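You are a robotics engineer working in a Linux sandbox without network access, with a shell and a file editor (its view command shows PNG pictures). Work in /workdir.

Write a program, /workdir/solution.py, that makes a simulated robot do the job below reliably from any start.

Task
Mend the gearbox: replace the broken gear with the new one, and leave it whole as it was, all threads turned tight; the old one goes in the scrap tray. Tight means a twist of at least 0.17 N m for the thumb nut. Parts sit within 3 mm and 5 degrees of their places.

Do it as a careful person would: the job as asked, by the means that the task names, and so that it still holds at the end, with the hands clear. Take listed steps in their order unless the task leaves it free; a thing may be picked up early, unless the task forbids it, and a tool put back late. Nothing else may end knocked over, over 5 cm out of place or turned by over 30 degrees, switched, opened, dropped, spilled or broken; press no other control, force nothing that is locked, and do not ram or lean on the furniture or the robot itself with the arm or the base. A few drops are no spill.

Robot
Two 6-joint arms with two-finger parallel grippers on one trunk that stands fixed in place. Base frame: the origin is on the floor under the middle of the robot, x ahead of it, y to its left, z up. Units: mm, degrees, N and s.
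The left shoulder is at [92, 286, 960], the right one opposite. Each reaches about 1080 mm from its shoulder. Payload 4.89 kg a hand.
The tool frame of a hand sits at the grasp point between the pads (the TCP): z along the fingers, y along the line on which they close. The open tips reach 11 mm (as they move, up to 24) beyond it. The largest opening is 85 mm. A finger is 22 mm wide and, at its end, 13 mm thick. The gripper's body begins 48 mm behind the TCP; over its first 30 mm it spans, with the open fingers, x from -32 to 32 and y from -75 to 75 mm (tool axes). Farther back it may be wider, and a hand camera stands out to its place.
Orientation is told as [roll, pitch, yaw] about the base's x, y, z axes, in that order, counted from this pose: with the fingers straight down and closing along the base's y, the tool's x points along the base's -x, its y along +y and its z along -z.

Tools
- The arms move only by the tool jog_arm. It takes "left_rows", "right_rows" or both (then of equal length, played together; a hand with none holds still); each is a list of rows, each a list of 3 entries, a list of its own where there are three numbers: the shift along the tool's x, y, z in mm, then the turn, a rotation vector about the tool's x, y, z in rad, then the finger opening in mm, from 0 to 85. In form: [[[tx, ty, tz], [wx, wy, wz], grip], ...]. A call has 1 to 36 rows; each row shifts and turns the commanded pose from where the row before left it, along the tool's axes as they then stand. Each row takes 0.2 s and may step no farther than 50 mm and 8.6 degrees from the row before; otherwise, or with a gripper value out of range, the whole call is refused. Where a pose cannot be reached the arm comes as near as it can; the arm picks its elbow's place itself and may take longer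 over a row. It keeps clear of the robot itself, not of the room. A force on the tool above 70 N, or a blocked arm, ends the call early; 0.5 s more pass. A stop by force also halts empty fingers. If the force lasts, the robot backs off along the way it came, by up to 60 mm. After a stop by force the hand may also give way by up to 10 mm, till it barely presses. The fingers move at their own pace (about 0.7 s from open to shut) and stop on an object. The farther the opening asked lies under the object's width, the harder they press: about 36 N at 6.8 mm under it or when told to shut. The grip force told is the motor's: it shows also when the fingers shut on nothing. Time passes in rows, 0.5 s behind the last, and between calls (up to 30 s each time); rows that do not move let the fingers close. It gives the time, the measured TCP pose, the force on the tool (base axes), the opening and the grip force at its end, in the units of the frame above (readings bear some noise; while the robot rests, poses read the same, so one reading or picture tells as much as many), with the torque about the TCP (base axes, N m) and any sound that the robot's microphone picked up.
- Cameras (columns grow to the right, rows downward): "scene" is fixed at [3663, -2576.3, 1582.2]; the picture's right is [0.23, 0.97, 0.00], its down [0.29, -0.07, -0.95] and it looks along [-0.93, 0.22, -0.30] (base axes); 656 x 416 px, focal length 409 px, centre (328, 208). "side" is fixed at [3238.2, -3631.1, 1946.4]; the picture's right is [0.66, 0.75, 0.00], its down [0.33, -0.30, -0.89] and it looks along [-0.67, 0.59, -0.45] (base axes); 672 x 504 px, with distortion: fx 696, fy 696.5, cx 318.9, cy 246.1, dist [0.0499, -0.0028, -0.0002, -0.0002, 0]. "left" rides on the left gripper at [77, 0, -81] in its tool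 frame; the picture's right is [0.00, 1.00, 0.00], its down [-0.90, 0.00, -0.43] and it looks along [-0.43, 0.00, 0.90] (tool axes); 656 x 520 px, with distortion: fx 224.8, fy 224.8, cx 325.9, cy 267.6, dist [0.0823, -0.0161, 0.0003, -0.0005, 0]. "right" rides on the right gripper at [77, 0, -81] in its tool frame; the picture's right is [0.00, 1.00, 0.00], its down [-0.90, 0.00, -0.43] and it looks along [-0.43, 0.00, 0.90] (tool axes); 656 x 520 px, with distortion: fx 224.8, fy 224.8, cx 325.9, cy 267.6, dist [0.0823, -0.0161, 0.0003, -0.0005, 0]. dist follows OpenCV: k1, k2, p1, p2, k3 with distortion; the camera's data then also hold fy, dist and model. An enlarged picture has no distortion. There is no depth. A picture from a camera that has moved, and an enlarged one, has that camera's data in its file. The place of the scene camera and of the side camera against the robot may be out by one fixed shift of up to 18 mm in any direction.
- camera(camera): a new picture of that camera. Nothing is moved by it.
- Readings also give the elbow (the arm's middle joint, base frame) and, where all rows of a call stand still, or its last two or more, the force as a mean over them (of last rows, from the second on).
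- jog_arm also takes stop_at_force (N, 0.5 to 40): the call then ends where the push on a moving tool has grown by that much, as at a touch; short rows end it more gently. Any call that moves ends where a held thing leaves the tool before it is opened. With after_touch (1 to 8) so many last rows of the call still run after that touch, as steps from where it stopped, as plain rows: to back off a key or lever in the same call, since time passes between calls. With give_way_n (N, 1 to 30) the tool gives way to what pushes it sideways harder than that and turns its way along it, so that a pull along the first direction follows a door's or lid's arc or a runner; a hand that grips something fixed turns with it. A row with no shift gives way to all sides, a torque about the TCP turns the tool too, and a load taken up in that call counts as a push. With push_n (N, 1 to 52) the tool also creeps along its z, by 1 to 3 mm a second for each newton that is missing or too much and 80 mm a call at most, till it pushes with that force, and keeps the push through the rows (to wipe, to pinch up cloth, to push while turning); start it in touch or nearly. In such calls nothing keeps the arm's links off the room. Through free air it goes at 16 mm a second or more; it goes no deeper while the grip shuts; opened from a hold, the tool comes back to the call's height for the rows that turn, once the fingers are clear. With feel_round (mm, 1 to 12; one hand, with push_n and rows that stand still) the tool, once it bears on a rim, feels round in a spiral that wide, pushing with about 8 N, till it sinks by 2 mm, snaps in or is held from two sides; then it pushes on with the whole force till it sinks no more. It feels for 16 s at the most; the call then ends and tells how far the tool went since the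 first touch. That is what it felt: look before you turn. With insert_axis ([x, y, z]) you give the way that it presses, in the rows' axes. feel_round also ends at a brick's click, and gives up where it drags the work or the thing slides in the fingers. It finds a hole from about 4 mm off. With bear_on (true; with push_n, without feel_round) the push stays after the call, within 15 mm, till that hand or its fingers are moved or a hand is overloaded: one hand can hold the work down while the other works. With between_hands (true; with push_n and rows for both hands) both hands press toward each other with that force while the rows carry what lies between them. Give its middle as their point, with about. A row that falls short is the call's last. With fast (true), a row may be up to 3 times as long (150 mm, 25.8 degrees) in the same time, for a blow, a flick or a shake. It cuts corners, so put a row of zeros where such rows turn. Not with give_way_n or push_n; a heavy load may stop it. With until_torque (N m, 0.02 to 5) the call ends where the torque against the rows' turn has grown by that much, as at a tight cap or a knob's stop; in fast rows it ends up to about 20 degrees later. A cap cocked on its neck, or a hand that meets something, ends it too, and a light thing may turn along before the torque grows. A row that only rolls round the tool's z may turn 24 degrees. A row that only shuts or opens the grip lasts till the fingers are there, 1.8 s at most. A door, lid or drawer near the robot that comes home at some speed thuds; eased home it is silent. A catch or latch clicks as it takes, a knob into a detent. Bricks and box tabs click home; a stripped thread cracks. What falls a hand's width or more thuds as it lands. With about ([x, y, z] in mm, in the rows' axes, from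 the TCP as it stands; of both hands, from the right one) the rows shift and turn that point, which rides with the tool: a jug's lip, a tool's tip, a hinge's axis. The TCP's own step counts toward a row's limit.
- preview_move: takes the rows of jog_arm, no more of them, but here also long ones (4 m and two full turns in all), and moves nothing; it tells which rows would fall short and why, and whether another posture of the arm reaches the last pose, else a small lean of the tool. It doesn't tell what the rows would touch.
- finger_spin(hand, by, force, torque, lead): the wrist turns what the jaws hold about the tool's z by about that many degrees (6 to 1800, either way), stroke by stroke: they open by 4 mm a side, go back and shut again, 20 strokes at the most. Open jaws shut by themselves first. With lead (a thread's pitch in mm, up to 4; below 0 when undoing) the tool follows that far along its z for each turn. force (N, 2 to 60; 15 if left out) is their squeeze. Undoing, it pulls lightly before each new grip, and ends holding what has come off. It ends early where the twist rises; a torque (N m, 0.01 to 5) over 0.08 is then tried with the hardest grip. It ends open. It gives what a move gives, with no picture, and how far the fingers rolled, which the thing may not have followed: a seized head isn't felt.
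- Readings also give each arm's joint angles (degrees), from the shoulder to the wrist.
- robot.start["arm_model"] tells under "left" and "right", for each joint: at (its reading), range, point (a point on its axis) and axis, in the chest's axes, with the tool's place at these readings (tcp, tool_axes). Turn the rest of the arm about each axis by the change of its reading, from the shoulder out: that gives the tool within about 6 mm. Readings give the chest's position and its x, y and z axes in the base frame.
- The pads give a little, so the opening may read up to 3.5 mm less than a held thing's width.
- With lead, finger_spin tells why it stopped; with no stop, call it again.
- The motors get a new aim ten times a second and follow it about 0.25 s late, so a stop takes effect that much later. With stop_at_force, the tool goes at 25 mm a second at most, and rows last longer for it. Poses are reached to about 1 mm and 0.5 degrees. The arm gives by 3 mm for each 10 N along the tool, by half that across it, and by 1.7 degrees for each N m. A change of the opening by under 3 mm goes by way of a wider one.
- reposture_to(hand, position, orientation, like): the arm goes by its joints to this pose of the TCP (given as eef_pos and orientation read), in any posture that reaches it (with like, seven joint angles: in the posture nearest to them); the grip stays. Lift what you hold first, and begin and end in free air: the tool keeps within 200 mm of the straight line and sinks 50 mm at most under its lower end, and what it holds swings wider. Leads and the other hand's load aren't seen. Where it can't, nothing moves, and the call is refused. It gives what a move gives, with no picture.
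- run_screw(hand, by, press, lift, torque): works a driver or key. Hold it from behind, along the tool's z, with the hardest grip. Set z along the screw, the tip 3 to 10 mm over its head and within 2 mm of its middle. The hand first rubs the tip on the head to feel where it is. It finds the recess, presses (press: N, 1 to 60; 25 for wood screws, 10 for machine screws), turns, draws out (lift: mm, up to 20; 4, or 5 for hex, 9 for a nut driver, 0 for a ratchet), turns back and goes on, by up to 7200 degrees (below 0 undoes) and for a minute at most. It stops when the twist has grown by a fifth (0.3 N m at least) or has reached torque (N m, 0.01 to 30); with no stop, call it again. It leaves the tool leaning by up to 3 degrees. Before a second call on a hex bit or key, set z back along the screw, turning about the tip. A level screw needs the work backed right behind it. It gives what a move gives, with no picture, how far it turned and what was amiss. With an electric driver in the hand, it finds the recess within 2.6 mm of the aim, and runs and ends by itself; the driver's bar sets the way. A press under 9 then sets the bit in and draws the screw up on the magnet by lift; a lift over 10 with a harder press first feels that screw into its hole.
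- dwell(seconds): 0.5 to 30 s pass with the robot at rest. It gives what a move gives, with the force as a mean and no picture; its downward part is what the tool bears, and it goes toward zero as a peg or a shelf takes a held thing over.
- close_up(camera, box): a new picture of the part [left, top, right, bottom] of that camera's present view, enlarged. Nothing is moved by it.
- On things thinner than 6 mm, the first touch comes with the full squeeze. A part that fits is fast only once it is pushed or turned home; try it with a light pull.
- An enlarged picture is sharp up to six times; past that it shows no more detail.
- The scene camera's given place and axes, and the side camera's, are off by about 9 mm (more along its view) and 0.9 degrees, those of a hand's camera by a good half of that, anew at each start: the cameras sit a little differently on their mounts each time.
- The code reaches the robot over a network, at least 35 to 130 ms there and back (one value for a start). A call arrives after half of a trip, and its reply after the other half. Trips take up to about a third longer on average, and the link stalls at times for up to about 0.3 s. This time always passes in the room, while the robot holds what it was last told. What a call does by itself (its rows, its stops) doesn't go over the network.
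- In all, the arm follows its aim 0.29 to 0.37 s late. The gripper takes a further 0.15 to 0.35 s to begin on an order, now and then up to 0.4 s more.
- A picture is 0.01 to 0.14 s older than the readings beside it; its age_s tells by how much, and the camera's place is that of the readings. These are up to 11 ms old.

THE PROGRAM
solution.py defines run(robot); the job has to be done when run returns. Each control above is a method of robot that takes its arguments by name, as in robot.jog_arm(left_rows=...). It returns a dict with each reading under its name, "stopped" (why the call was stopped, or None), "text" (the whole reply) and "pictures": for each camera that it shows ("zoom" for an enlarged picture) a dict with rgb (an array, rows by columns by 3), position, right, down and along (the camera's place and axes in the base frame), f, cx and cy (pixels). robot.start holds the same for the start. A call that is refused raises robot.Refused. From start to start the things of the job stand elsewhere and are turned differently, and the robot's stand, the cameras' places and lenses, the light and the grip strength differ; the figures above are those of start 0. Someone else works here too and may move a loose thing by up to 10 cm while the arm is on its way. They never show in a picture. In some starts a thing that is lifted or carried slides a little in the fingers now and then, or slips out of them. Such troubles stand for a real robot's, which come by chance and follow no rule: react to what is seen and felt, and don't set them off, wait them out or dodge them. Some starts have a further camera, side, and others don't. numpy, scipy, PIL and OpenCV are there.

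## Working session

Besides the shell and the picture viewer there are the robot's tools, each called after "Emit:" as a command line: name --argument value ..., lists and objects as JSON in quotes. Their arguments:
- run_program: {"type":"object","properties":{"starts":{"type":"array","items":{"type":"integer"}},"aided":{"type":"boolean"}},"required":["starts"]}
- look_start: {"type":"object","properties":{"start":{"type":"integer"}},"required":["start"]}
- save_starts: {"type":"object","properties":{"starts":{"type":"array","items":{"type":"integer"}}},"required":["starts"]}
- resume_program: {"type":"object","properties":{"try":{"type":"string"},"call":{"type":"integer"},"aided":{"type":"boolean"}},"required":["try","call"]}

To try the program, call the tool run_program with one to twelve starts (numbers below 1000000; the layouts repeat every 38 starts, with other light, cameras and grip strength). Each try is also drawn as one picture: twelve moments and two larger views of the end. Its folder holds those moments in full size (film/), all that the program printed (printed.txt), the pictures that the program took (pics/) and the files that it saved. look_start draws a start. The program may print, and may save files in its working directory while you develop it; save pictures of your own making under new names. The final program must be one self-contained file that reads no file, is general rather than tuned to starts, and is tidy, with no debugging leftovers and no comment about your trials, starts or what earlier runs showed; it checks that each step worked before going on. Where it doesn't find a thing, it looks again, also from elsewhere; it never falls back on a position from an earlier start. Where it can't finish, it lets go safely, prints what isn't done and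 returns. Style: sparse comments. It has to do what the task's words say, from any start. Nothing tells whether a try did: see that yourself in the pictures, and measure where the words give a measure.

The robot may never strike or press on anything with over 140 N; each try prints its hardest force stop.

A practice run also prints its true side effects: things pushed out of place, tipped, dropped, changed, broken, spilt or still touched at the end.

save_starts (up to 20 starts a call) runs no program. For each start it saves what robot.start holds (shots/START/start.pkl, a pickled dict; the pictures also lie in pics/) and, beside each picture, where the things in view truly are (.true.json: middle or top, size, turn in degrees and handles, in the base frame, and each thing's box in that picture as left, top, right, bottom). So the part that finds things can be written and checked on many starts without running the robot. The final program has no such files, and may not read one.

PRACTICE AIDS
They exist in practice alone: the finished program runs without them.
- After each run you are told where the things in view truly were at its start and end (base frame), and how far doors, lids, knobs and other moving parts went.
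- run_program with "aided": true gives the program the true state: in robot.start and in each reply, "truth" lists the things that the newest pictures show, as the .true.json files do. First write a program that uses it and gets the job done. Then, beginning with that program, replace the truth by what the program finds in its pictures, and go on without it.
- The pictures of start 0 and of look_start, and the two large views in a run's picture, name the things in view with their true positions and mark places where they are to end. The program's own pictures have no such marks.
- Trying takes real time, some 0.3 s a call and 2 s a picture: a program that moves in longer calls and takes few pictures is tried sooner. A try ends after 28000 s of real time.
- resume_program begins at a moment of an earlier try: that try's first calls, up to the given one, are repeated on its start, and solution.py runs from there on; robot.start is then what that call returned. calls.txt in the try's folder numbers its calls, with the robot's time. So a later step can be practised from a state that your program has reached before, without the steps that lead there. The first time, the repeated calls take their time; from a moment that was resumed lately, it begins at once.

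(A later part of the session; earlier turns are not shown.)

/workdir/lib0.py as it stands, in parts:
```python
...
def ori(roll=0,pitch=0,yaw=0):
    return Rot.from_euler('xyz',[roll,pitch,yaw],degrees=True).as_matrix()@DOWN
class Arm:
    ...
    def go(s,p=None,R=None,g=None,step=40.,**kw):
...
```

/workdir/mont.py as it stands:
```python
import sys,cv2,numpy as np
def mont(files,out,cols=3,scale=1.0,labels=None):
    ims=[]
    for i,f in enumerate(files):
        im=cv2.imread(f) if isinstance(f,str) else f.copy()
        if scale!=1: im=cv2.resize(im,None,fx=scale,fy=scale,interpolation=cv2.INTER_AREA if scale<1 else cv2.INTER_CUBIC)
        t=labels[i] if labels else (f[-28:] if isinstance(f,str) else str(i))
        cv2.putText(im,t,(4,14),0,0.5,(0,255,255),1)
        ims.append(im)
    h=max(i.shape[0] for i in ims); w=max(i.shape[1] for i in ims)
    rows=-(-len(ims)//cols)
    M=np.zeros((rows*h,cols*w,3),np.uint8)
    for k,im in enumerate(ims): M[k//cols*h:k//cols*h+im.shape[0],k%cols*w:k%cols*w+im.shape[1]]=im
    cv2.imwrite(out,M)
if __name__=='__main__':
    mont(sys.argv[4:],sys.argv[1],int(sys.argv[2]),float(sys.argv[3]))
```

Emit:
run_program --starts '[7]' --aided true

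```text
start 7: the program ran to its end; ended at 12 s after 17 calls; force stops 0; side effects: none; picture: runs/003_start7/film.png
truly, at the start (base frame, mm): small gear middle [790.0, 36.0, 842.0], turned -72.0 degrees; small gear middle [790.0, -37.0, 842.0], turned -72.0 degrees; new gear middle [752.0, -170.0, 747.0], turned -177.0 degrees; gear cover middle [790.0, 0.0, 860.0], turned -90.0 degrees; thumb nut middle [790.0, 68.0, 862.0], turned -90.0 degrees; thumb nut middle [790.0, -68.0, 862.0], turned -90.0 degrees; broken gear middle [790.0, 0.0, 842.0], turned -90.0 degrees; scrap top [747.0, 183.0, 744.0], turned -91.0 degrees; scrap tray middle [747.0, 183.0, 754.0], turned -91.0 degrees; orange ball middle [747.0, -378.0, 765.0], turned 169.0 degrees; ball dish middle [747.0, -378.0, 749.0], turned -94.0 degrees
truly, at the end (base frame, mm): small gear middle [790.0, 36.0, 842.0], turned -72.0 degrees; small gear middle [790.0, -37.0, 842.0], turned -72.0 degrees; new gear middle [752.0, -170.0, 747.0], turned -177.0 degrees; gear cover middle [790.0, 0.0, 860.0], turned -90.0 degrees; thumb nut middle [790.0, 68.0, 862.0], turned -90.0 degrees; thumb nut middle [790.0, -68.0, 862.0], turned -90.0 degrees; broken gear middle [790.0, 0.0, 842.0], turned -90.0 degrees; scrap top [747.0, 183.0, 744.0], turned -91.0 degrees; scrap tray middle [747.0, 183.0, 754.0], turned -91.0 degrees; leaflet middle [1024.0, -121.0, 873.0], turned -89.0 degrees; orange ball middle [747.0, -378.0, 765.0], turned 169.0 degrees; ball dish middle [747.0, -378.0, 749.0], turned -94.0 degrees
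: 'orange ball', 'centre': [747.0, -378.0, 765.0], 'size': [43.0, 43.0, 43.0], 'yaw': 169.0, 'tilt': 0, 'foot_top_z': [744.0, 787.0]}, {'name': 'ball dish', 'centre': [747.0, -378.0, 749.0], 'size': [72.0, 72.0, 18.0], 'yaw': -94.0, 'tilt': 0, 'foot_top_z': [740.0, 758.0]}]
right goal [ 730.    0. 1050.] at [730.0, 0.9, 1048.7] [-0.1, 0.1, 0.0] F [0.4, 1.3, -0.1] w 85.3 None []
time_s: 2.2
left_eef_pos: [575.9, 206.2, 1082.3]
left_orientation: [0.0, 0.0, 0.0]
left_ft_force: [0.5, -0.7, 0.1]
left_moment: [-0.01, 0.01, -0.03]
left_gripper_width: 85.2
left_grip_force: 0.0
left_joint angles: [8.7, 7.3, 0.0, 91.1, 98.4, 90.0, 8.6]
left_elbow: [113.5, 407.7, 1383.6]
right_eef_pos: [730.0, 0.9, 1048.7]
right_orientation: [-0.1, 0.1, 0.0]
right_ft_force: [0.4, 1.3, -0.1]
right_moment: [-0.03, 0.0, 0.0]
right_gripper_width: 85.3
right_grip_force: 0.0
right_joint angles: [22.4, 42.8, 0.0, 44.4, 87.1, 90.1, 22.5]
right_elbow: [323.8, -300.2, 1272.6]
right joints allow a turn about the tool's z of: [150.0, -190.0]
chest position: [0.1, 0.1, 960.0]
chest axes: [[1.0, 0.0001, -0.0001], [-0.0001, 1.0, -0.0001], [0.0001, 0.0001, 1.0]]
{'stopped': None, 'time_s': 2.2, 'left_eef_pos': [575.9, 206.2, 1082.3], 'left_orientation': [0.0, 0.0, 0.0], 'left_ft_force': [0.5, -0.7, 0.1], 'left_moment': [-0.01, 0.01, -0.03], 'left_gripper_width': 85.2, 'left_grip_force': 0.0, 'left_joint angles': [8.7, 7.3, 0.0, 91.1, 98.4, 90.0, 8.6], 'left_elbow': [113.5, 407.7, 1383.6], 'right_eef_pos': [730.0, 0.9, 1048.7], 'right_orientation': [-0.1, 0.1, 0.0], 'right_ft_force': [0.4, 1.3, -0.1], 'right_moment': [-0.03, 0.0, 0.0], 'right_gripper_width': 85.3, 'right_grip_force': 0.0, 'right_joint angles': [22.4, 42.8, 0.0, 44.4, 87.1, 90.1, 22.5], 'right_elbow': [323.8, -300.2, 1272.6], "right joints allow a turn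 about the tool's z of": [150.0, -190.0], 'chest position': [0.1, 0.1, 960.0], 'chest axes': [[1.0, 0.0001, -0.0001], [-0.0001, 1.0, -0.0001], [0.0001, 0.0001, 1.0]]}
taken
right goal [ 730.    0. 1000.] at [730.3, 0.8, 999.1] [-0.1, -39.8, 0.2] F [0.0, -1.5, -0.2] w 85.3 None []
right goal [790.   0. 930.] at [790.4, 0.8, 930.6] [0.1, 0.2, -0.1] F [0.0, 0.4, 0.4] w 85.3 None []
right goal [820.   0. 930.] at [804.0, 0.6, 929.7] [0.2, 10.7, -0.1] F [-0.2, -0.8, 0.3] w 85.3 None []
right goal [690.   0. 930.] at [676.5, -0.1, 897.5] [0.3, -14.7, -0.2] F [0.5, -1.1, -0.1] w 85.3 None []
right goal [690.   0. 860.] at [694.1, 0.5, 828.6] [0.2, -59.4, -0.1] F [0.4, 0.0, -0.2] w 85.3 None []
```

```bash
cd /workdir; ls -R runs/003_start7; cat runs/003_start7/calls.txt; cat runs/003_start7/printed.txt | cut -c1-400 | head -8
```

```text
runs/003_start7:
calls.txt
film
film.png
pics
printed.txt
solution.py

runs/003_start7/film:
00_0s.png
01_0s.png
02_6s.png
03_6s.png
04_6s.png
05_6s.png
06_11s.png
07_11s.png
08_11s.png
09_11s.png
10_12s.png
11_12s.png

runs/003_start7/pics:
000_left.json
000_left.png
000_right.json
000_right.png
000_scene.json
000_scene.png
000_side.json
000_side.png
002_right.json
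002_right.png
003_zoom.json
003_zoom.png
005_right.json
005_right.png
006_zoom.json
006_zoom.png
007_zoom.json
007_zoom.png
010_right.json
010_right.png
011_zoom.json
011_zoom.png
013_right.json
013_right.png
014_zoom.json
014_zoom.png
018_right.json
018_right.png
019_zoom.json
019_zoom.png
1 2.2 s jog_arm
2 2.3 s camera
3 2.4 s close_up
4 4.2 s jog_arm
5 4.2 s camera
6 4.4 s close_up
7 4.4 s close_up
8 6.2 s jog_arm
9 6.3 s camera
10 6.4 s close_up
11 7.5 s jog_arm
12 7.6 s camera
13 7.7 s close_up
14 9.5 s jog_arm
15 11.4 s jog_arm
16 11.5 s camera
17 11.6 s close_up
[{'name': 'small gear', 'centre': [790.0, 36.0, 842.0], 'size': [35.0, 34.0, 15.0], 'yaw': -72.0, 'tilt': 0, 'foot_top_z': [835.0, 850.0]}, {'name': 'small gear', 'centre': [790.0, -37.0, 842.0], 'size': [35.0, 34.0, 15.0], 'yaw': -72.0, 'tilt': 0, 'foot_top_z': [835.0, 850.0]}, {'name': 'new gear', 'centre': [752.0, -170.0, 747.0], 'size': [47.0, 46.0, 15.0], 'yaw': -177.0, 'tilt': 0, 'foot_top_z
right goal [ 730.    0. 1050.] at [730.0, 0.9, 1048.7] [-0.1, 0.1, 0.0] F [0.4, 1.3, -0.1] w 85.3 None []
time_s: 2.2
left_eef_pos: [575.9, 206.2, 1082.3]
left_orientation: [0.0, 0.0, 0.0]
left_ft_force: [0.5, -0.7, 0.1]
left_moment: [-0.01, 0.01, -0.03]
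left_gripper_width: 85.2
```

View /workdir/runs/003_start7/film.png

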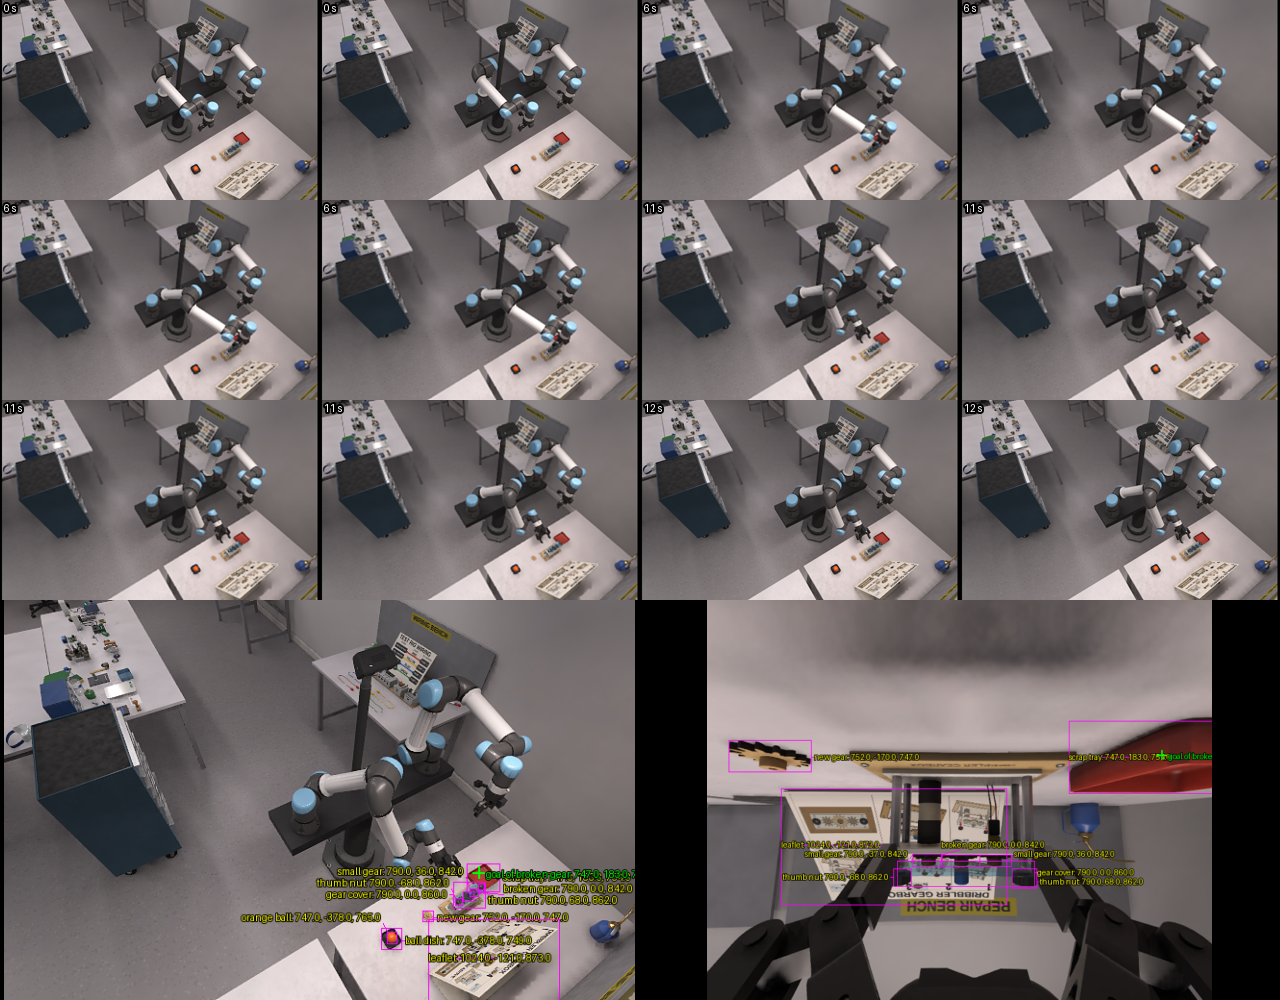

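```bash
cd /workdir; cat > rot.py <<'E'
import sys,cv2
from mont import mont
ims=[cv2.rotate(cv2.imread(f),cv2.ROTATE_180) for f in sys.argv[4:]]
mont(ims,sys.argv[1],int(sys.argv[2]),float(sys.argv[3]),labels=[f[-14:] for f in sys.argv[4:]])
E
P=runs/003_start7/pics; cat $P/003_zoom.json; python3 -c "
import cv2;print(cv2.imread('$P/003_zoom.png').shape)"; python3 rot.py v/a.png 2 1 $P/{002_right,003_zoom,005_right,007_zoom}.png; python3 rot.py v/b.png 2 1 $P/{010_right,011_zoom,014_zoom,019_zoom}.png
```

```text
{"position": [653.3, 0.8, 1129.6], "right": [0.0002, 1.0, -0.0012], "down": [0.9034, 0.0003, 0.4288], "along": [0.4288, -0.0011, -0.9034], "f": 578.0, "cx": 317.8, "cy": 296.3, "age_s": 0.031}(521, 656, 3)
```

View /workdir/v/a.png

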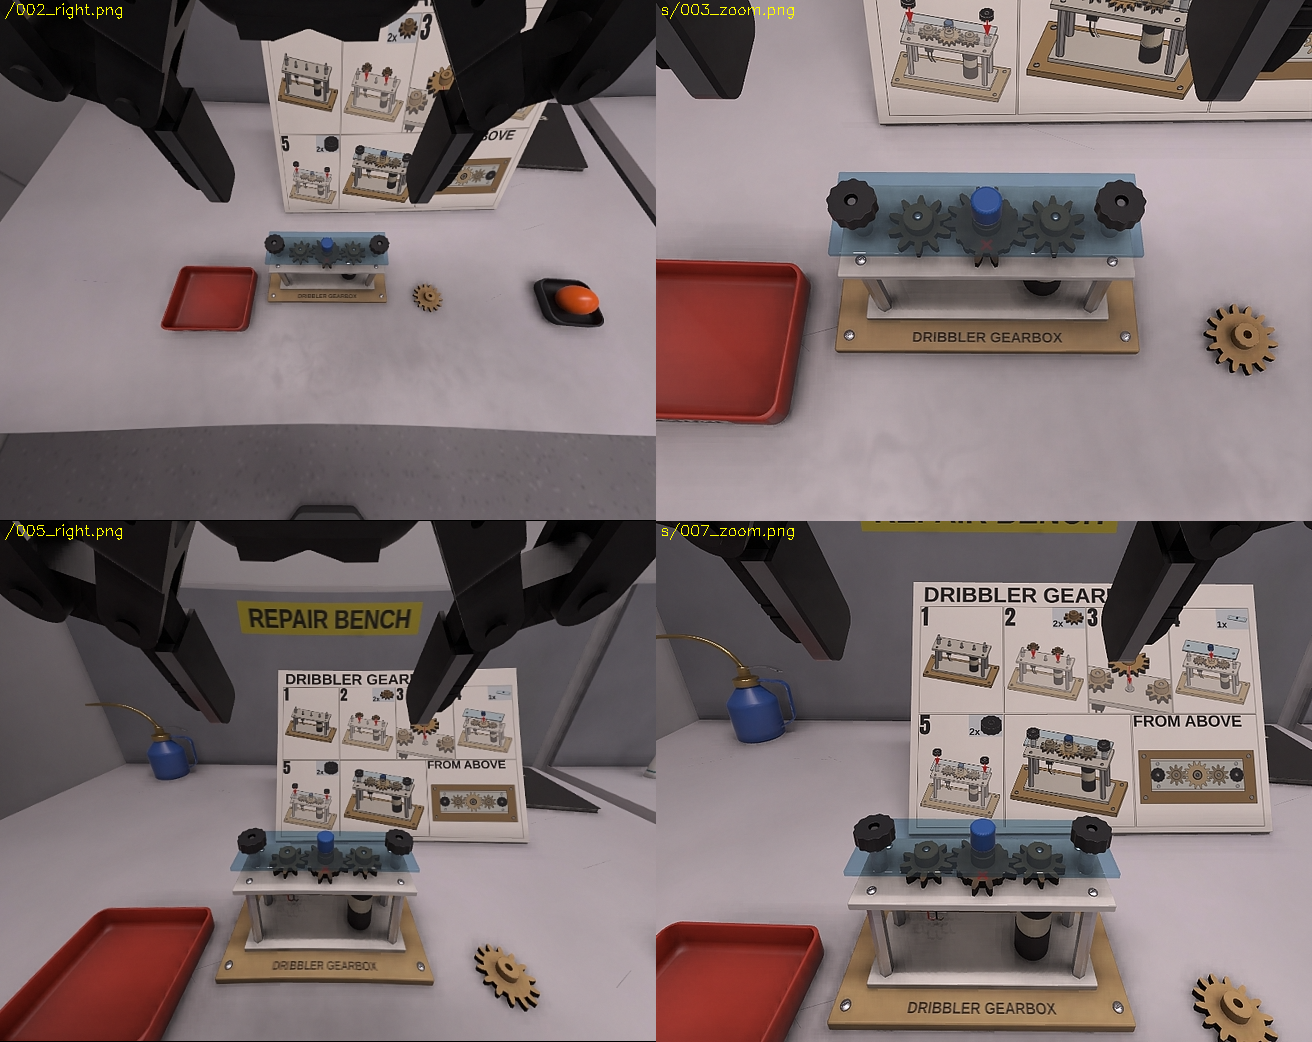

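View /workdir/v/b.png

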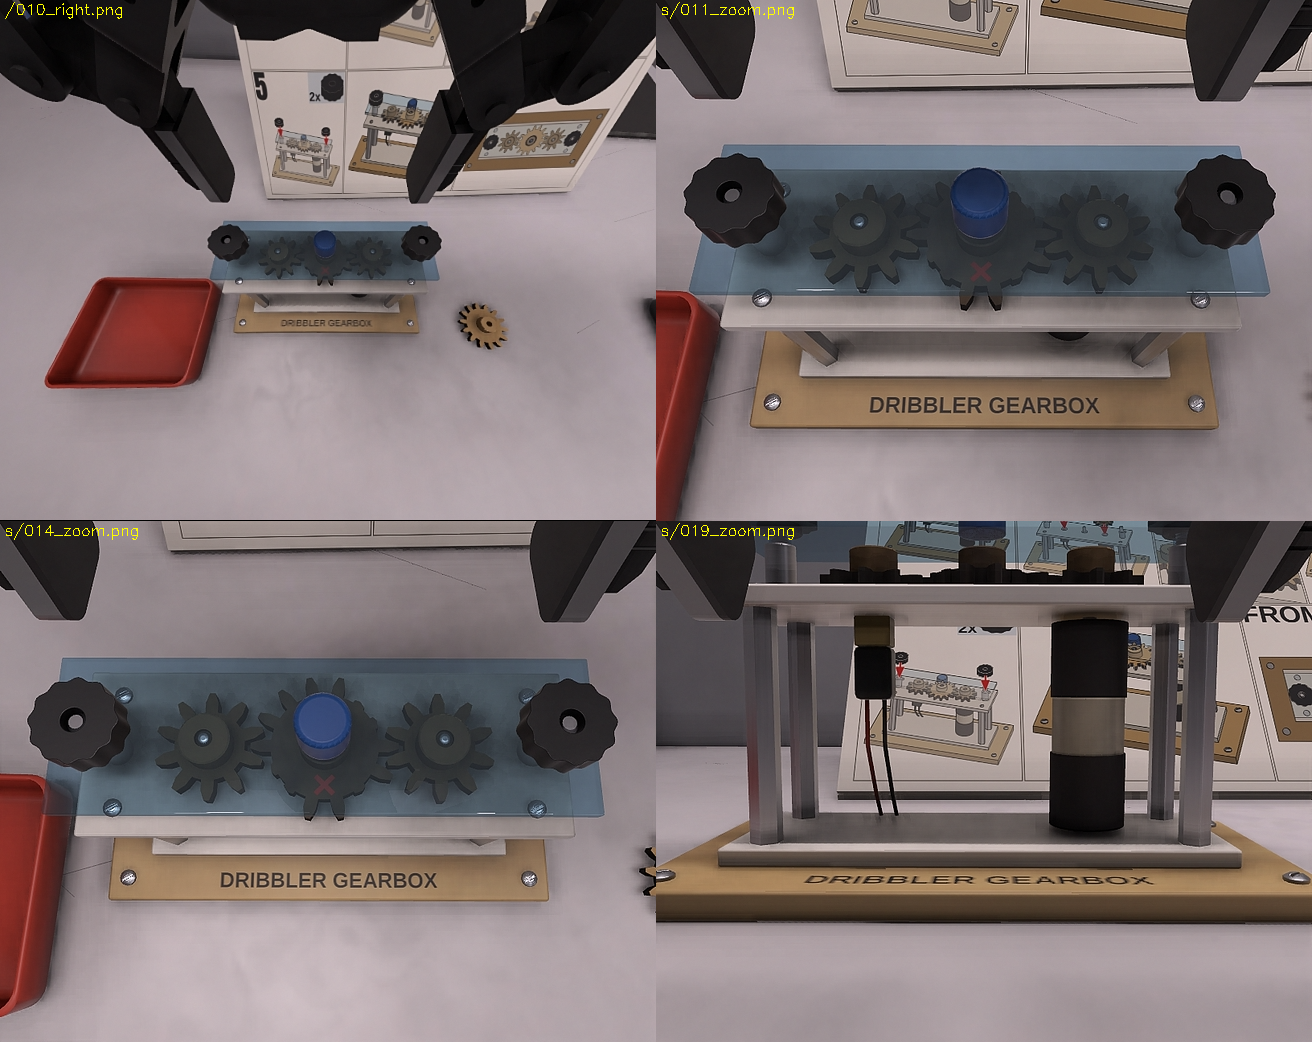

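```bash
cd /workdir; cat lib0.py > solution.py; cat >> solution.py <<'E'
def proj(pic,P):
    d=np.array(P)-pic['position']; z=d@pic['along']
    return np.array([pic['cx']+pic['f']*(d@pic['right'])/z,pic['cy']+pic['f']*(d@pic['down'])/z])
def zoom(robot,pic,P,half):
    u=proj(pic,P); r=pic['f']*half/((np.array(P)-pic['position'])@pic['along'])
    return robot.close_up(camera='right',box=[int(max(0,u[0]-r)),int(max(0,u[1]-r*.79)),int(min(656,u[0]+r)),int(min(520,u[1]+r*.79))])
def run(robot):
    c=np.array([790,0,860.])
    a=Arm(robot,'right')
    a.go([760,-121,1040],ori(0,-35,0))
    a.go([800,-121,1030],ori(0,-35,0))
    p=robot.camera(camera='right')['pictures']['right']
    L=np.array([1024,-121,873.])
    zoom(robot,p,L,230)
    for dy,dz in((100,40),(-100,40),(100,-70),(-100,-70)): zoom(robot,p,L+[dz*.4,dy,dz],110)
    a.go([690,0,1000],ori(0,-35,0))
    a.go([690,0,880],ori(0,-62,0))
    p=robot.camera(camera='right')['pictures']['right']
    zoom(robot,p,c+[0,0,-10],95)
    zoom(robot,p,c+[0,68,-5],35)
    zoom(robot,p,c+[0,0,-5],35)
    a.go([700,0,950],ori(0,0,0))
    a.go([790,-68,900],ori(0,0,0))
    p=robot.camera(camera='right')['pictures']['right']
    zoom(robot,p,c+[0,-68,0],30)
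    a.go([752,-170,950],ori(0,0,0))
    a.go([780,-170,800],ori(0,0,0))
    p=robot.camera(camera='right')['pictures']['right']
    zoom(robot,p,[752,-170,747],35)
E
```

```text
(no output)
```

Emit:
run_program --starts '[7]' --aided true

```text
start 7: the program ran to its end; ended at 15 s after 22 calls; force stops 0; side effects: none; picture: runs/004_start7/film.png
truly, at the start (base frame, mm): small gear middle [790.0, 36.0, 842.0], turned -72.0 degrees; small gear middle [790.0, -37.0, 842.0], turned -72.0 degrees; new gear middle [752.0, -170.0, 747.0], turned -177.0 degrees; gear cover middle [790.0, 0.0, 860.0], turned -90.0 degrees; thumb nut middle [790.0, 68.0, 862.0], turned -90.0 degrees; thumb nut middle [790.0, -68.0, 862.0], turned -90.0 degrees; broken gear middle [790.0, 0.0, 842.0], turned -90.0 degrees; scrap top [747.0, 183.0, 744.0], turned -91.0 degrees; scrap tray middle [747.0, 183.0, 754.0], turned -91.0 degrees; orange ball middle [747.0, -378.0, 765.0], turned 169.0 degrees; ball dish middle [747.0, -378.0, 749.0], turned -94.0 degrees
truly, at the end (base frame, mm): small gear middle [790.0, 36.0, 842.0], turned -72.0 degrees; small gear middle [790.0, -37.0, 842.0], turned -72.0 degrees; new gear middle [752.0, -170.0, 747.0], turned -177.0 degrees; gear cover middle [790.0, 0.0, 860.0], turned -90.0 degrees; thumb nut middle [790.0, 68.0, 862.0], turned -90.0 degrees; thumb nut middle [790.0, -68.0, 862.0], turned -90.0 degrees; broken gear middle [790.0, 0.0, 842.0], turned -90.0 degrees; scrap top [747.0, 183.0, 744.0], turned -91.0 degrees; orange ball middle [747.0, -378.0, 765.0], turned 169.0 degrees; ball dish middle [747.0, -378.0, 749.0], turned -94.0 degrees; leaflet middle [1024.0, -121.0, 873.0], turned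 -89.0 degrees; scrap tray middle [747.0, 183.0, 754.0], turned -91.0 degrees
right goal [ 760. -121. 1040.] at [759.3, -120.3, 1040.0] [-0.1, -34.7, -0.1] F [0.3, 1.2, 0.1] w 85.3 None []
right goal [ 800. -121. 1030.] at [799.8, -120.1, 1028.7] [-0.1, -34.8, -0.1] F [0.6, 0.1, -0.3] w 85.3 None []
right goal [ 690.    0. 1000.] at [689.9, 0.6, 999.8] [-0.1, -35.0, -0.2] F [0.3, -0.1, -0.1] w 85.3 None []
right goal [690.   0. 880.] at [691.1, 0.7, 879.9] [-0.1, -61.7, 0.2] F [0.1, 0.2, -0.8] w 85.3 None []
right goal [700.   0. 950.] at [699.6, -0.4, 950.0] [0.0, 0.1, -0.1] F [0.1, -0.2, 1.1] w 85.3 None []
right goal [790. -68. 900.] at [790.2, -69.2, 899.0] [0.0, 0.2, 0.0] F [0.3, 0.0, -0.2] w 85.3 None []
right goal [ 752. -170.  950.] at [751.1, -169.3, 948.5] [0.1, 0.0, -0.1] F [-0.4, 0.0, -0.4] w 85.3 None []
right goal [ 780. -170.  800.] at [780.0, -169.6, 798.9] [-0.1, 0.2, 0.0] F [0.6, -0.3, -0.7] w 85.3 None []
```

```bash
cd /workdir; P=runs/004_start7/pics; ls $P/*zoom.png; Z=($P/*zoom.png); python3 rot.py v/a.png 2 1 ${Z[@]:1:4}; python3 rot.py v/b.png 3 1 ${Z[0]} ${Z[@]:5:5}
```

```text
runs/004_start7/pics/004_zoom.png
runs/004_start7/pics/005_zoom.png
runs/004_start7/pics/006_zoom.png
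runs/004_start7/pics/007_zoom.png
runs/004_start7/pics/008_zoom.png
runs/004_start7/pics/013_zoom.png
runs/004_start7/pics/014_zoom.png
runs/004_start7/pics/015_zoom.png
runs/004_start7/pics/020_zoom.png
runs/004_start7/pics/024_zoom.png
```

View /workdir/v/a.png

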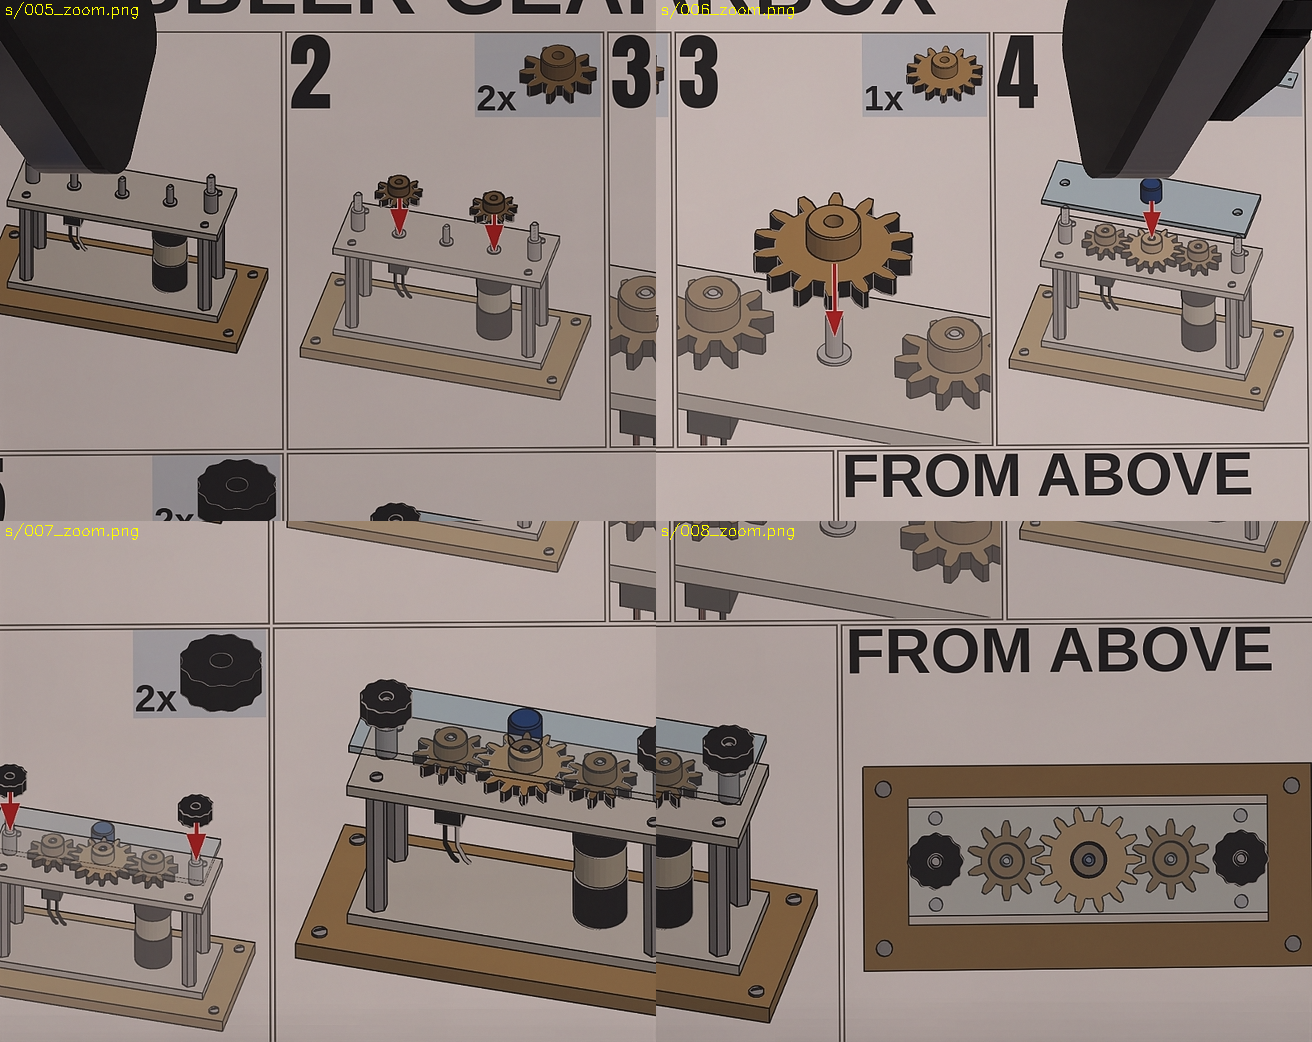

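View /workdir/v/b.png

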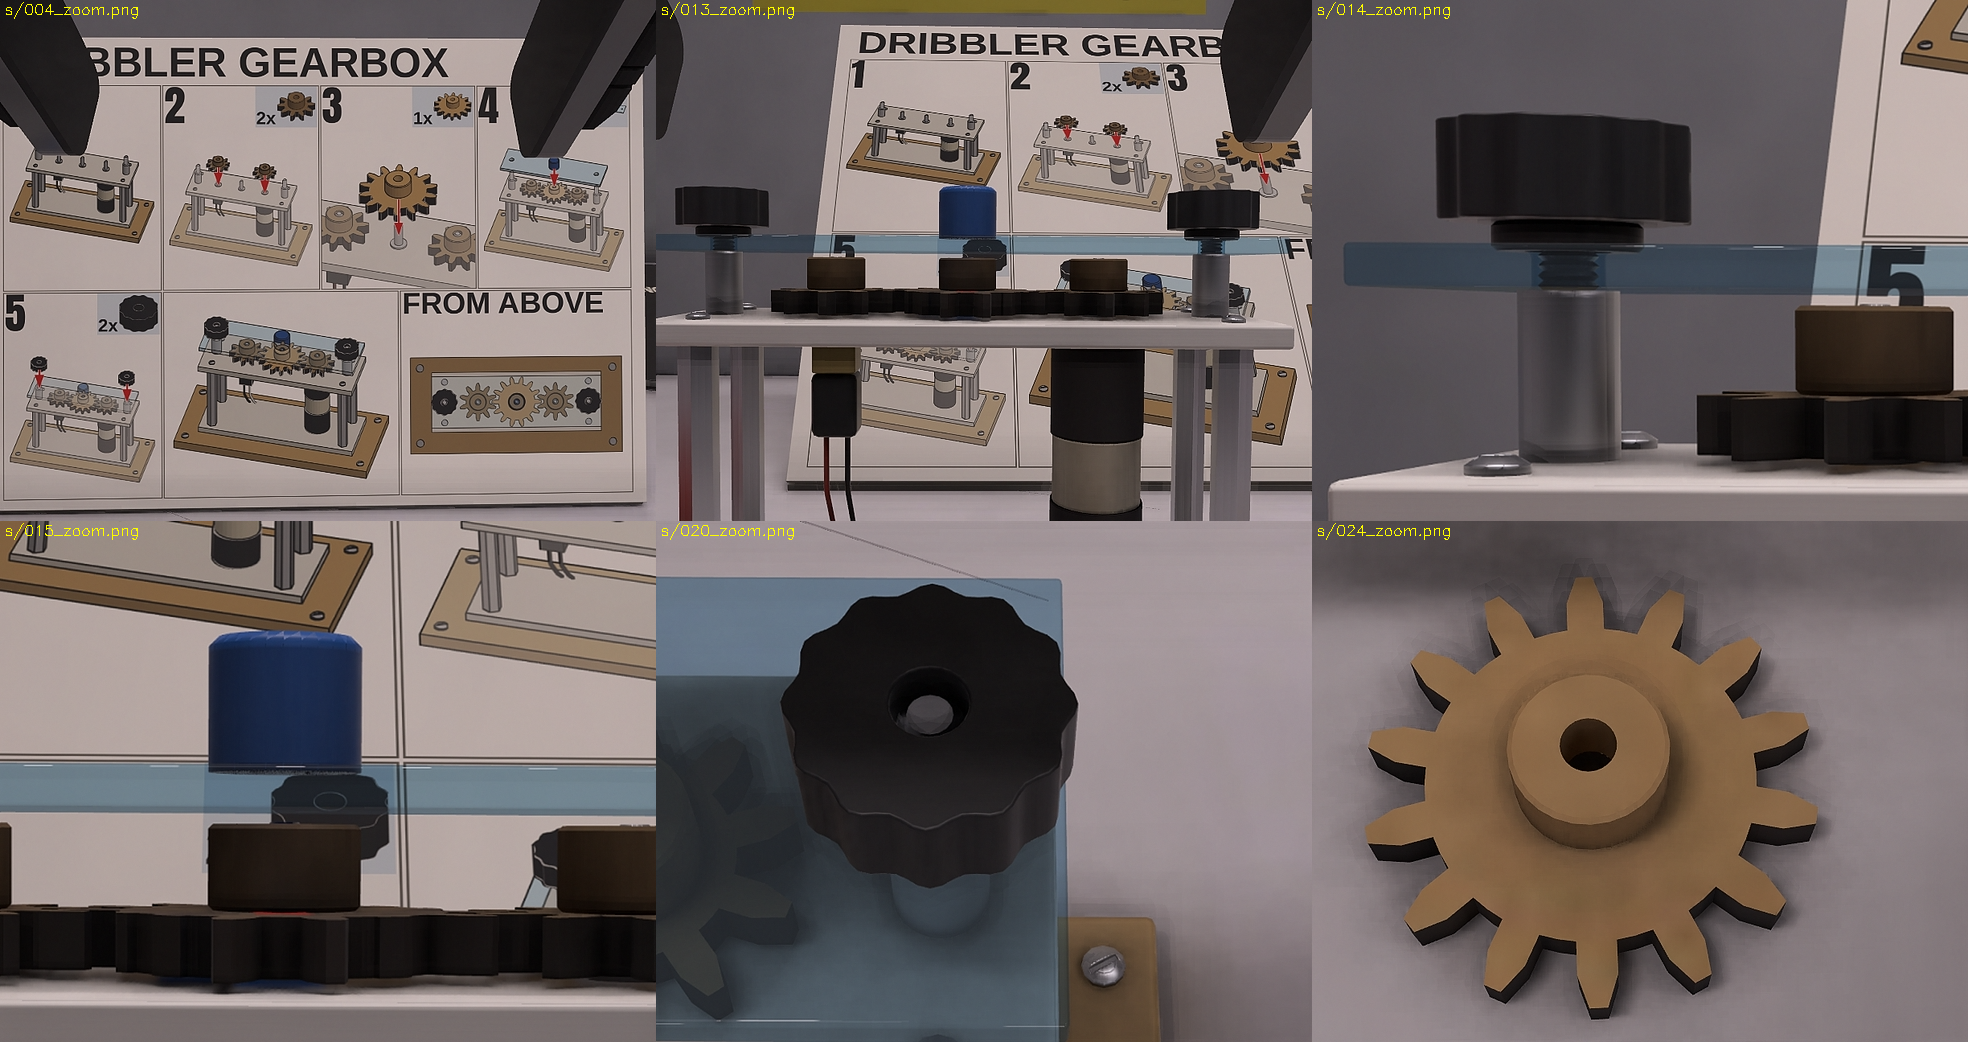

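```bash
cd /workdir; cat > kin.py <<'E'
import pickle,numpy as np
for s in (0,7):
    d=pickle.load(open(f'shots/{s}/start.pkl','rb'))
    for side in('left','right'):
        m=d['arm_model'][side]; P=np.array(m['point']); A=np.array(m['axis']); t=np.array(m['tcp'])
        n=A[1]
        def inpl(v): return v-n*(v@n)
        print(side,m['at'],'upper',np.linalg.norm(inpl(P[3]-P[1])),'fore',np.linalg.norm(inpl(P[4]-P[3])),'d4',(P[6]-P[0])@n,'d5',(P[6]-P[4])@A[5],'tool',P[5][2]-t[2], inpl(P[1]-P[0]))
E
python3 kin.py
cat lib0.py > solution.py; cat >> solution.py <<'E'
def show(o,side='right'):
    print(o['time_s'],o[side+'_eef_pos'],o[side+'_orientation'],'F',o[side+'_ft_force'],'M',o[side+'_moment'],'w',o[side+'_gripper_width'],o[side+'_grip_force'],o['stopped'])
def extra(o):
    print('\n'.join(l for l in o['text'].split('\n') if not l.startswith(('left_','right_','chest','time'))))
    print({k:v for k,v in o.items() if not k.startswith(('left_','right_','chest','time','text','pictures','truth'))})
def run(robot):
    a=Arm(robot,'right')
    a.go([790,-68,950])
    a.go([790,-68,900],g=45)
    for ax in range(3):
        for d in (.3,.3,.3,.3,-.3,-.3,-.3,-.3,-.3,-.3,-.3,-.3,1.2):
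            p=a.p.copy();p[ax]+=d;a.go(p)
    show(robot.dwell(seconds=1))
    a.go([790,-68,881],g=40)
    robot.camera(camera='right')
    o=robot.finger_spin(hand='right',by=-1800,lead=-1.0,force=20);show(o);extra(o)
    robot.camera(camera='right')
    robot.close_up(camera='right',box=[246,250,406,380])
E
```

```text
left [-13.49, 10.96, 0.0, 85.26, 96.22, 90.0, -13.5] upper 424.94929196689225 fore 392.04791687672605 d4 -133.99107999999998 d5 99.94698999999996 tool 242.0 [ 0.00265428 -0.00069018  0.        ]
right [14.31, 17.86, 0.0, 81.93, 99.78, 89.97, 14.31] upper 424.988866873446 fore 391.9901782478219 d4 134.02902 d5 -100.01566000000001 tool 242.09999999999997 [ 0.0098475  -0.00729058  0.        ]
left [8.63, 7.3, 0.0, 91.09, 98.4, 89.98, 8.62] upper 425.0380147697111 fore 391.98806099676307 d4 -133.9925 d5 100.07119000000004 tool 241.99999999999997 [0.00865907 0.00673703 0.        ]
right [7.99, 7.53, 0.0, 93.8, 101.33, 90.0, 8.02] upper 424.96997337078335 fore 391.9654570786851 d4 134.03253999999998 d5 -100.02872000000004 tool 242.0 [-0.01204941 -0.00379474  0.        ]
```

Emit:
run_program --starts '[7]' --aided true

```text
start 7: the program ran to its end; ended at 114 s after 47 calls; force stops 0; side effects: none; picture: runs/005_start7/film.png
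truly, at the start (base frame, mm): small gear middle [790.0, 36.0, 842.0], turned -72.0 degrees; small gear middle [790.0, -37.0, 842.0], turned -72.0 degrees; new gear middle [752.0, -170.0, 747.0], turned -177.0 degrees; gear cover middle [790.0, 0.0, 860.0], turned -90.0 degrees; thumb nut middle [790.0, 68.0, 862.0], turned -90.0 degrees; thumb nut middle [790.0, -68.0, 862.0], turned -90.0 degrees; broken gear middle [790.0, 0.0, 842.0], turned -90.0 degrees; scrap top [747.0, 183.0, 744.0], turned -91.0 degrees; scrap tray middle [747.0, 183.0, 754.0], turned -91.0 degrees; orange ball middle [747.0, -378.0, 765.0], turned 169.0 degrees; ball dish middle [747.0, -378.0, 749.0], turned -94.0 degrees
truly, at the end (base frame, mm): small gear middle [790.0, 36.0, 842.0], turned -72.0 degrees; small gear middle [790.0, -37.0, 842.0], turned -72.0 degrees; new gear middle [752.0, -170.0, 747.0], turned -177.0 degrees; gear cover middle [790.0, 0.0, 860.0], turned -90.0 degrees; thumb nut middle [790.0, 68.0, 862.0], turned -90.0 degrees; thumb nut middle [790.0, -68.0, 864.0], turned 79.0 degrees; broken gear middle [790.0, 0.0, 842.0], turned -90.0 degrees; scrap top [747.0, 183.0, 744.0], turned -91.0 degrees; leaflet middle [1024.0, -121.0, 873.0], turned -89.0 degrees; scrap tray middle [747.0, 183.0, 754.0], turned -91.0 degrees; orange ball middle [747.0, -378.0, 765.0], turned 169.0 degrees; ball dish middle [747.0, -378.0, 749.0], turned -94.0 degrees
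0.  -67.7 900. ] at [790.5, -67.3, 899.1] [0.0, 0.1, 0.0] F [-0.2, 0.2, 0.0] w 45.0 None []
right goal [790. -68. 900.] at [790.5, -67.2, 899.1] [0.0, 0.1, 0.0] F [0.2, 0.6, -0.3] w 45.0 None []
right goal [790.  -68.3 900. ] at [790.5, -67.2, 899.1] [0.0, 0.1, 0.0] F [0.2, -0.3, 0.2] w 45.0 None []
right goal [790.  -68.6 900. ] at [790.9, -68.5, 899.5] [0.0, 0.1, 0.0] F [-0.3, -0.3, -0.2] w 45.0 None []
right goal [790.  -68.9 900. ] at [790.8, -68.3, 899.6] [0.0, 0.1, 0.0] F [0.1, -0.7, 0.8] w 45.0 None []
right goal [790.  -69.2 900. ] at [790.8, -68.4, 899.6] [0.0, 0.1, 0.0] F [-0.5, -0.3, -0.1] w 45.0 None []
right goal [790. -68. 900.] at [790.8, -68.3, 899.6] [0.0, 0.1, 0.0] F [-0.1, 0.4, 0.4] w 45.0 None []
right goal [790.  -68.  900.3] at [790.5, -66.9, 900.0] [-0.1, 0.1, 0.0] F [-0.4, 0.1, 0.2] w 45.0 None []
right goal [790.  -68.  900.6] at [790.6, -67.0, 900.0] [0.0, 0.1, 0.0] F [-0.8, -0.3, 0.0] w 45.0 None []
right goal [790.  -68.  900.9] at [790.6, -67.0, 900.0] [0.0, 0.1, 0.0] F [0.1, 0.4, 0.2] w 45.0 None []
right goal [790.  -68.  901.2] at [790.5, -67.0, 901.1] [0.0, 0.1, 0.0] F [-0.1, -0.7, -0.2] w 45.0 None []
right goal [790.  -68.  900.9] at [791.3, -67.4, 900.1] [0.0, 0.1, 0.0] F [0.2, 0.4, 0.5] w 45.0 None []
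right goal [790.  -68.  900.6] at [791.1, -67.2, 900.3] [0.0, 0.1, 0.0] F [0.0, 0.1, 0.1] w 45.0 None []
right goal [790.  -68.  900.3] at [790.8, -67.1, 899.2] [0.0, 0.1, 0.0] F [0.5, -0.6, -0.5] w 45.0 None []
right goal [790. -68. 900.] at [790.9, -67.1, 899.2] [0.0, 0.1, 0.0] F [-0.1, -0.4, -0.1] w 45.0 None []
right goal [790.  -68.  899.7] at [790.9, -67.1, 899.2] [0.0, 0.1, 0.0] F [0.7, -0.4, 0.2] w 45.0 None []
right goal [790.  -68.  899.4] at [790.9, -67.1, 899.2] [0.0, 0.1, 0.0] F [0.4, -0.1, -1.4] w 45.0 None []
right goal [790.  -68.  899.1] at [791.0, -67.1, 898.1] [0.0, 0.1, 0.0] F [-1.0, 0.7, 0.7] w 45.0 None []
right goal [790.  -68.  898.8] at [790.9, -67.1, 898.1] [0.0, 0.1, 0.0] F [0.5, -0.1, -0.3] w 45.0 None []
right goal [790. -68. 900.] at [790.8, -67.1, 899.0] [0.0, 0.1, 0.0] F [-0.1, 0.0, 0.2] w 45.0 None []
43.4 [790.8, -67.1, 898.9] [0.0, 0.1, 0.0] F [0.0, -0.2, 0.1] M [0.06, 0.0, 0.0] w 45.0 0.1 None
right goal [790. -68. 881.] at [790.4, -67.8, 881.0] [0.0, 0.0, 0.0] F [0.1, 0.1, -0.9] w 40.4 None []
113.7 [790.7, -68.6, 884.5] [-0.7, 0.2, 169.5] F [0.2, -0.1, -0.5] M [0.0, 0.01, -0.03] w 37.2 0.0 None
fingers rolled: -890.0
strokes: 6
{'stopped': None, 'fingers rolled': -890.0, 'strokes': 6}
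```

```bash
cd /workdir; cut -c1-90 runs/005_start7/printed.txt | head -22; P=runs/005_start7/pics; ls $P; python3 rot.py v/a.png 3 1 $(ls $P/*.png | tail -3)
```

```text
right goal [790. -68. 950.] at [790.1, -66.9, 950.3] [-0.1, 0.1, 0.0] F [0.4, -0.1, 0.3] w
right goal [790. -68. 900.] at [789.8, -66.7, 898.6] [-0.1, 0.1, 0.0] F [-0.1, 0.4, -0.6] 
right goal [790.3 -68.  900. ] at [790.8, -67.4, 898.6] [0.0, 0.1, 0.0] F [0.9, -0.3, -0.3
right goal [790.6 -68.  900. ] at [790.6, -67.2, 898.8] [0.0, 0.1, 0.0] F [-0.3, -0.1, 0.5
right goal [790.9 -68.  900. ] at [790.6, -67.2, 898.8] [0.0, 0.1, 0.0] F [0.2, 0.1, -0.9]
right goal [791.2 -68.  900. ] at [791.7, -67.8, 898.9] [0.0, 0.1, 0.0] F [0.8, -0.1, -0.9
right goal [790.9 -68.  900. ] at [791.7, -67.8, 898.9] [0.0, 0.1, 0.0] F [-0.1, 0.8, -0.1
right goal [790.6 -68.  900. ] at [791.7, -67.7, 898.9] [0.0, 0.1, 0.0] F [-0.6, 0.2, 0.1]
right goal [790.3 -68.  900. ] at [790.9, -67.1, 899.1] [0.0, 0.1, 0.0] F [0.3, -0.3, -0.5
right goal [790. -68. 900.] at [790.9, -67.2, 899.1] [0.0, 0.1, 0.0] F [-0.4, -0.7, 0.0] w
right goal [789.7 -68.  900. ] at [790.9, -67.1, 899.1] [0.0, 0.1, 0.0] F [-0.4, -0.7, 0.3
right goal [789.4 -68.  900. ] at [790.9, -67.1, 899.1] [0.0, 0.1, 0.0] F [0.4, -0.5, 0.2]
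right goal [789.1 -68.  900. ] at [789.3, -67.5, 898.9] [0.0, 0.1, 0.0] F [0.5, -0.1, 0.4]
right goal [788.8 -68.  900. ] at [789.3, -67.5, 898.9] [0.0, 0.1, 0.0] F [0.1, -0.5, -0.1
right goal [790. -68. 900.] at [790.8, -67.1, 899.0] [-0.1, 0.1, 0.0] F [0.9, -0.5, 0.3] w
right goal [790.  -67.7 900. ] at [790.8, -67.1, 899.0] [0.0, 0.1, 0.0] F [0.3, -0.1, -0.4
right goal [790.  -67.4 900. ] at [790.8, -67.1, 899.0] [0.0, 0.1, 0.0] F [-0.4, -0.9, 1.0
right goal [790.  -67.1 900. ] at [791.1, -66.2, 899.1] [-0.1, 0.1, 0.0] F [-0.3, -1.0, 0.
right goal [790.  -66.8 900. ] at [791.1, -66.2, 899.0] [0.0, 0.1, 0.0] F [-0.1, 0.6, 0.6]
right goal [790.  -67.1 900. ] at [791.2, -66.3, 899.0] [0.0, 0.1, 0.0] F [0.0, -0.1, 0.2]
right goal [790.  -67.4 900. ] at [791.1, -66.2, 899.0] [0.0, 0.1, 0.0] F [-0.2, -0.1, -0.
right goal [790.  -67.7 900. ] at [790.5, -67.3, 899.1] [0.0, 0.1, 0.0] F [-0.2, 0.2, 0.0]
000_left.json
000_left.png
000_right.json
000_right.png
000_scene.json
000_scene.png
000_side.json
000_side.png
051_right.json
051_right.png
055_right.json
055_right.png
056_zoom.json
056_zoom.png
```

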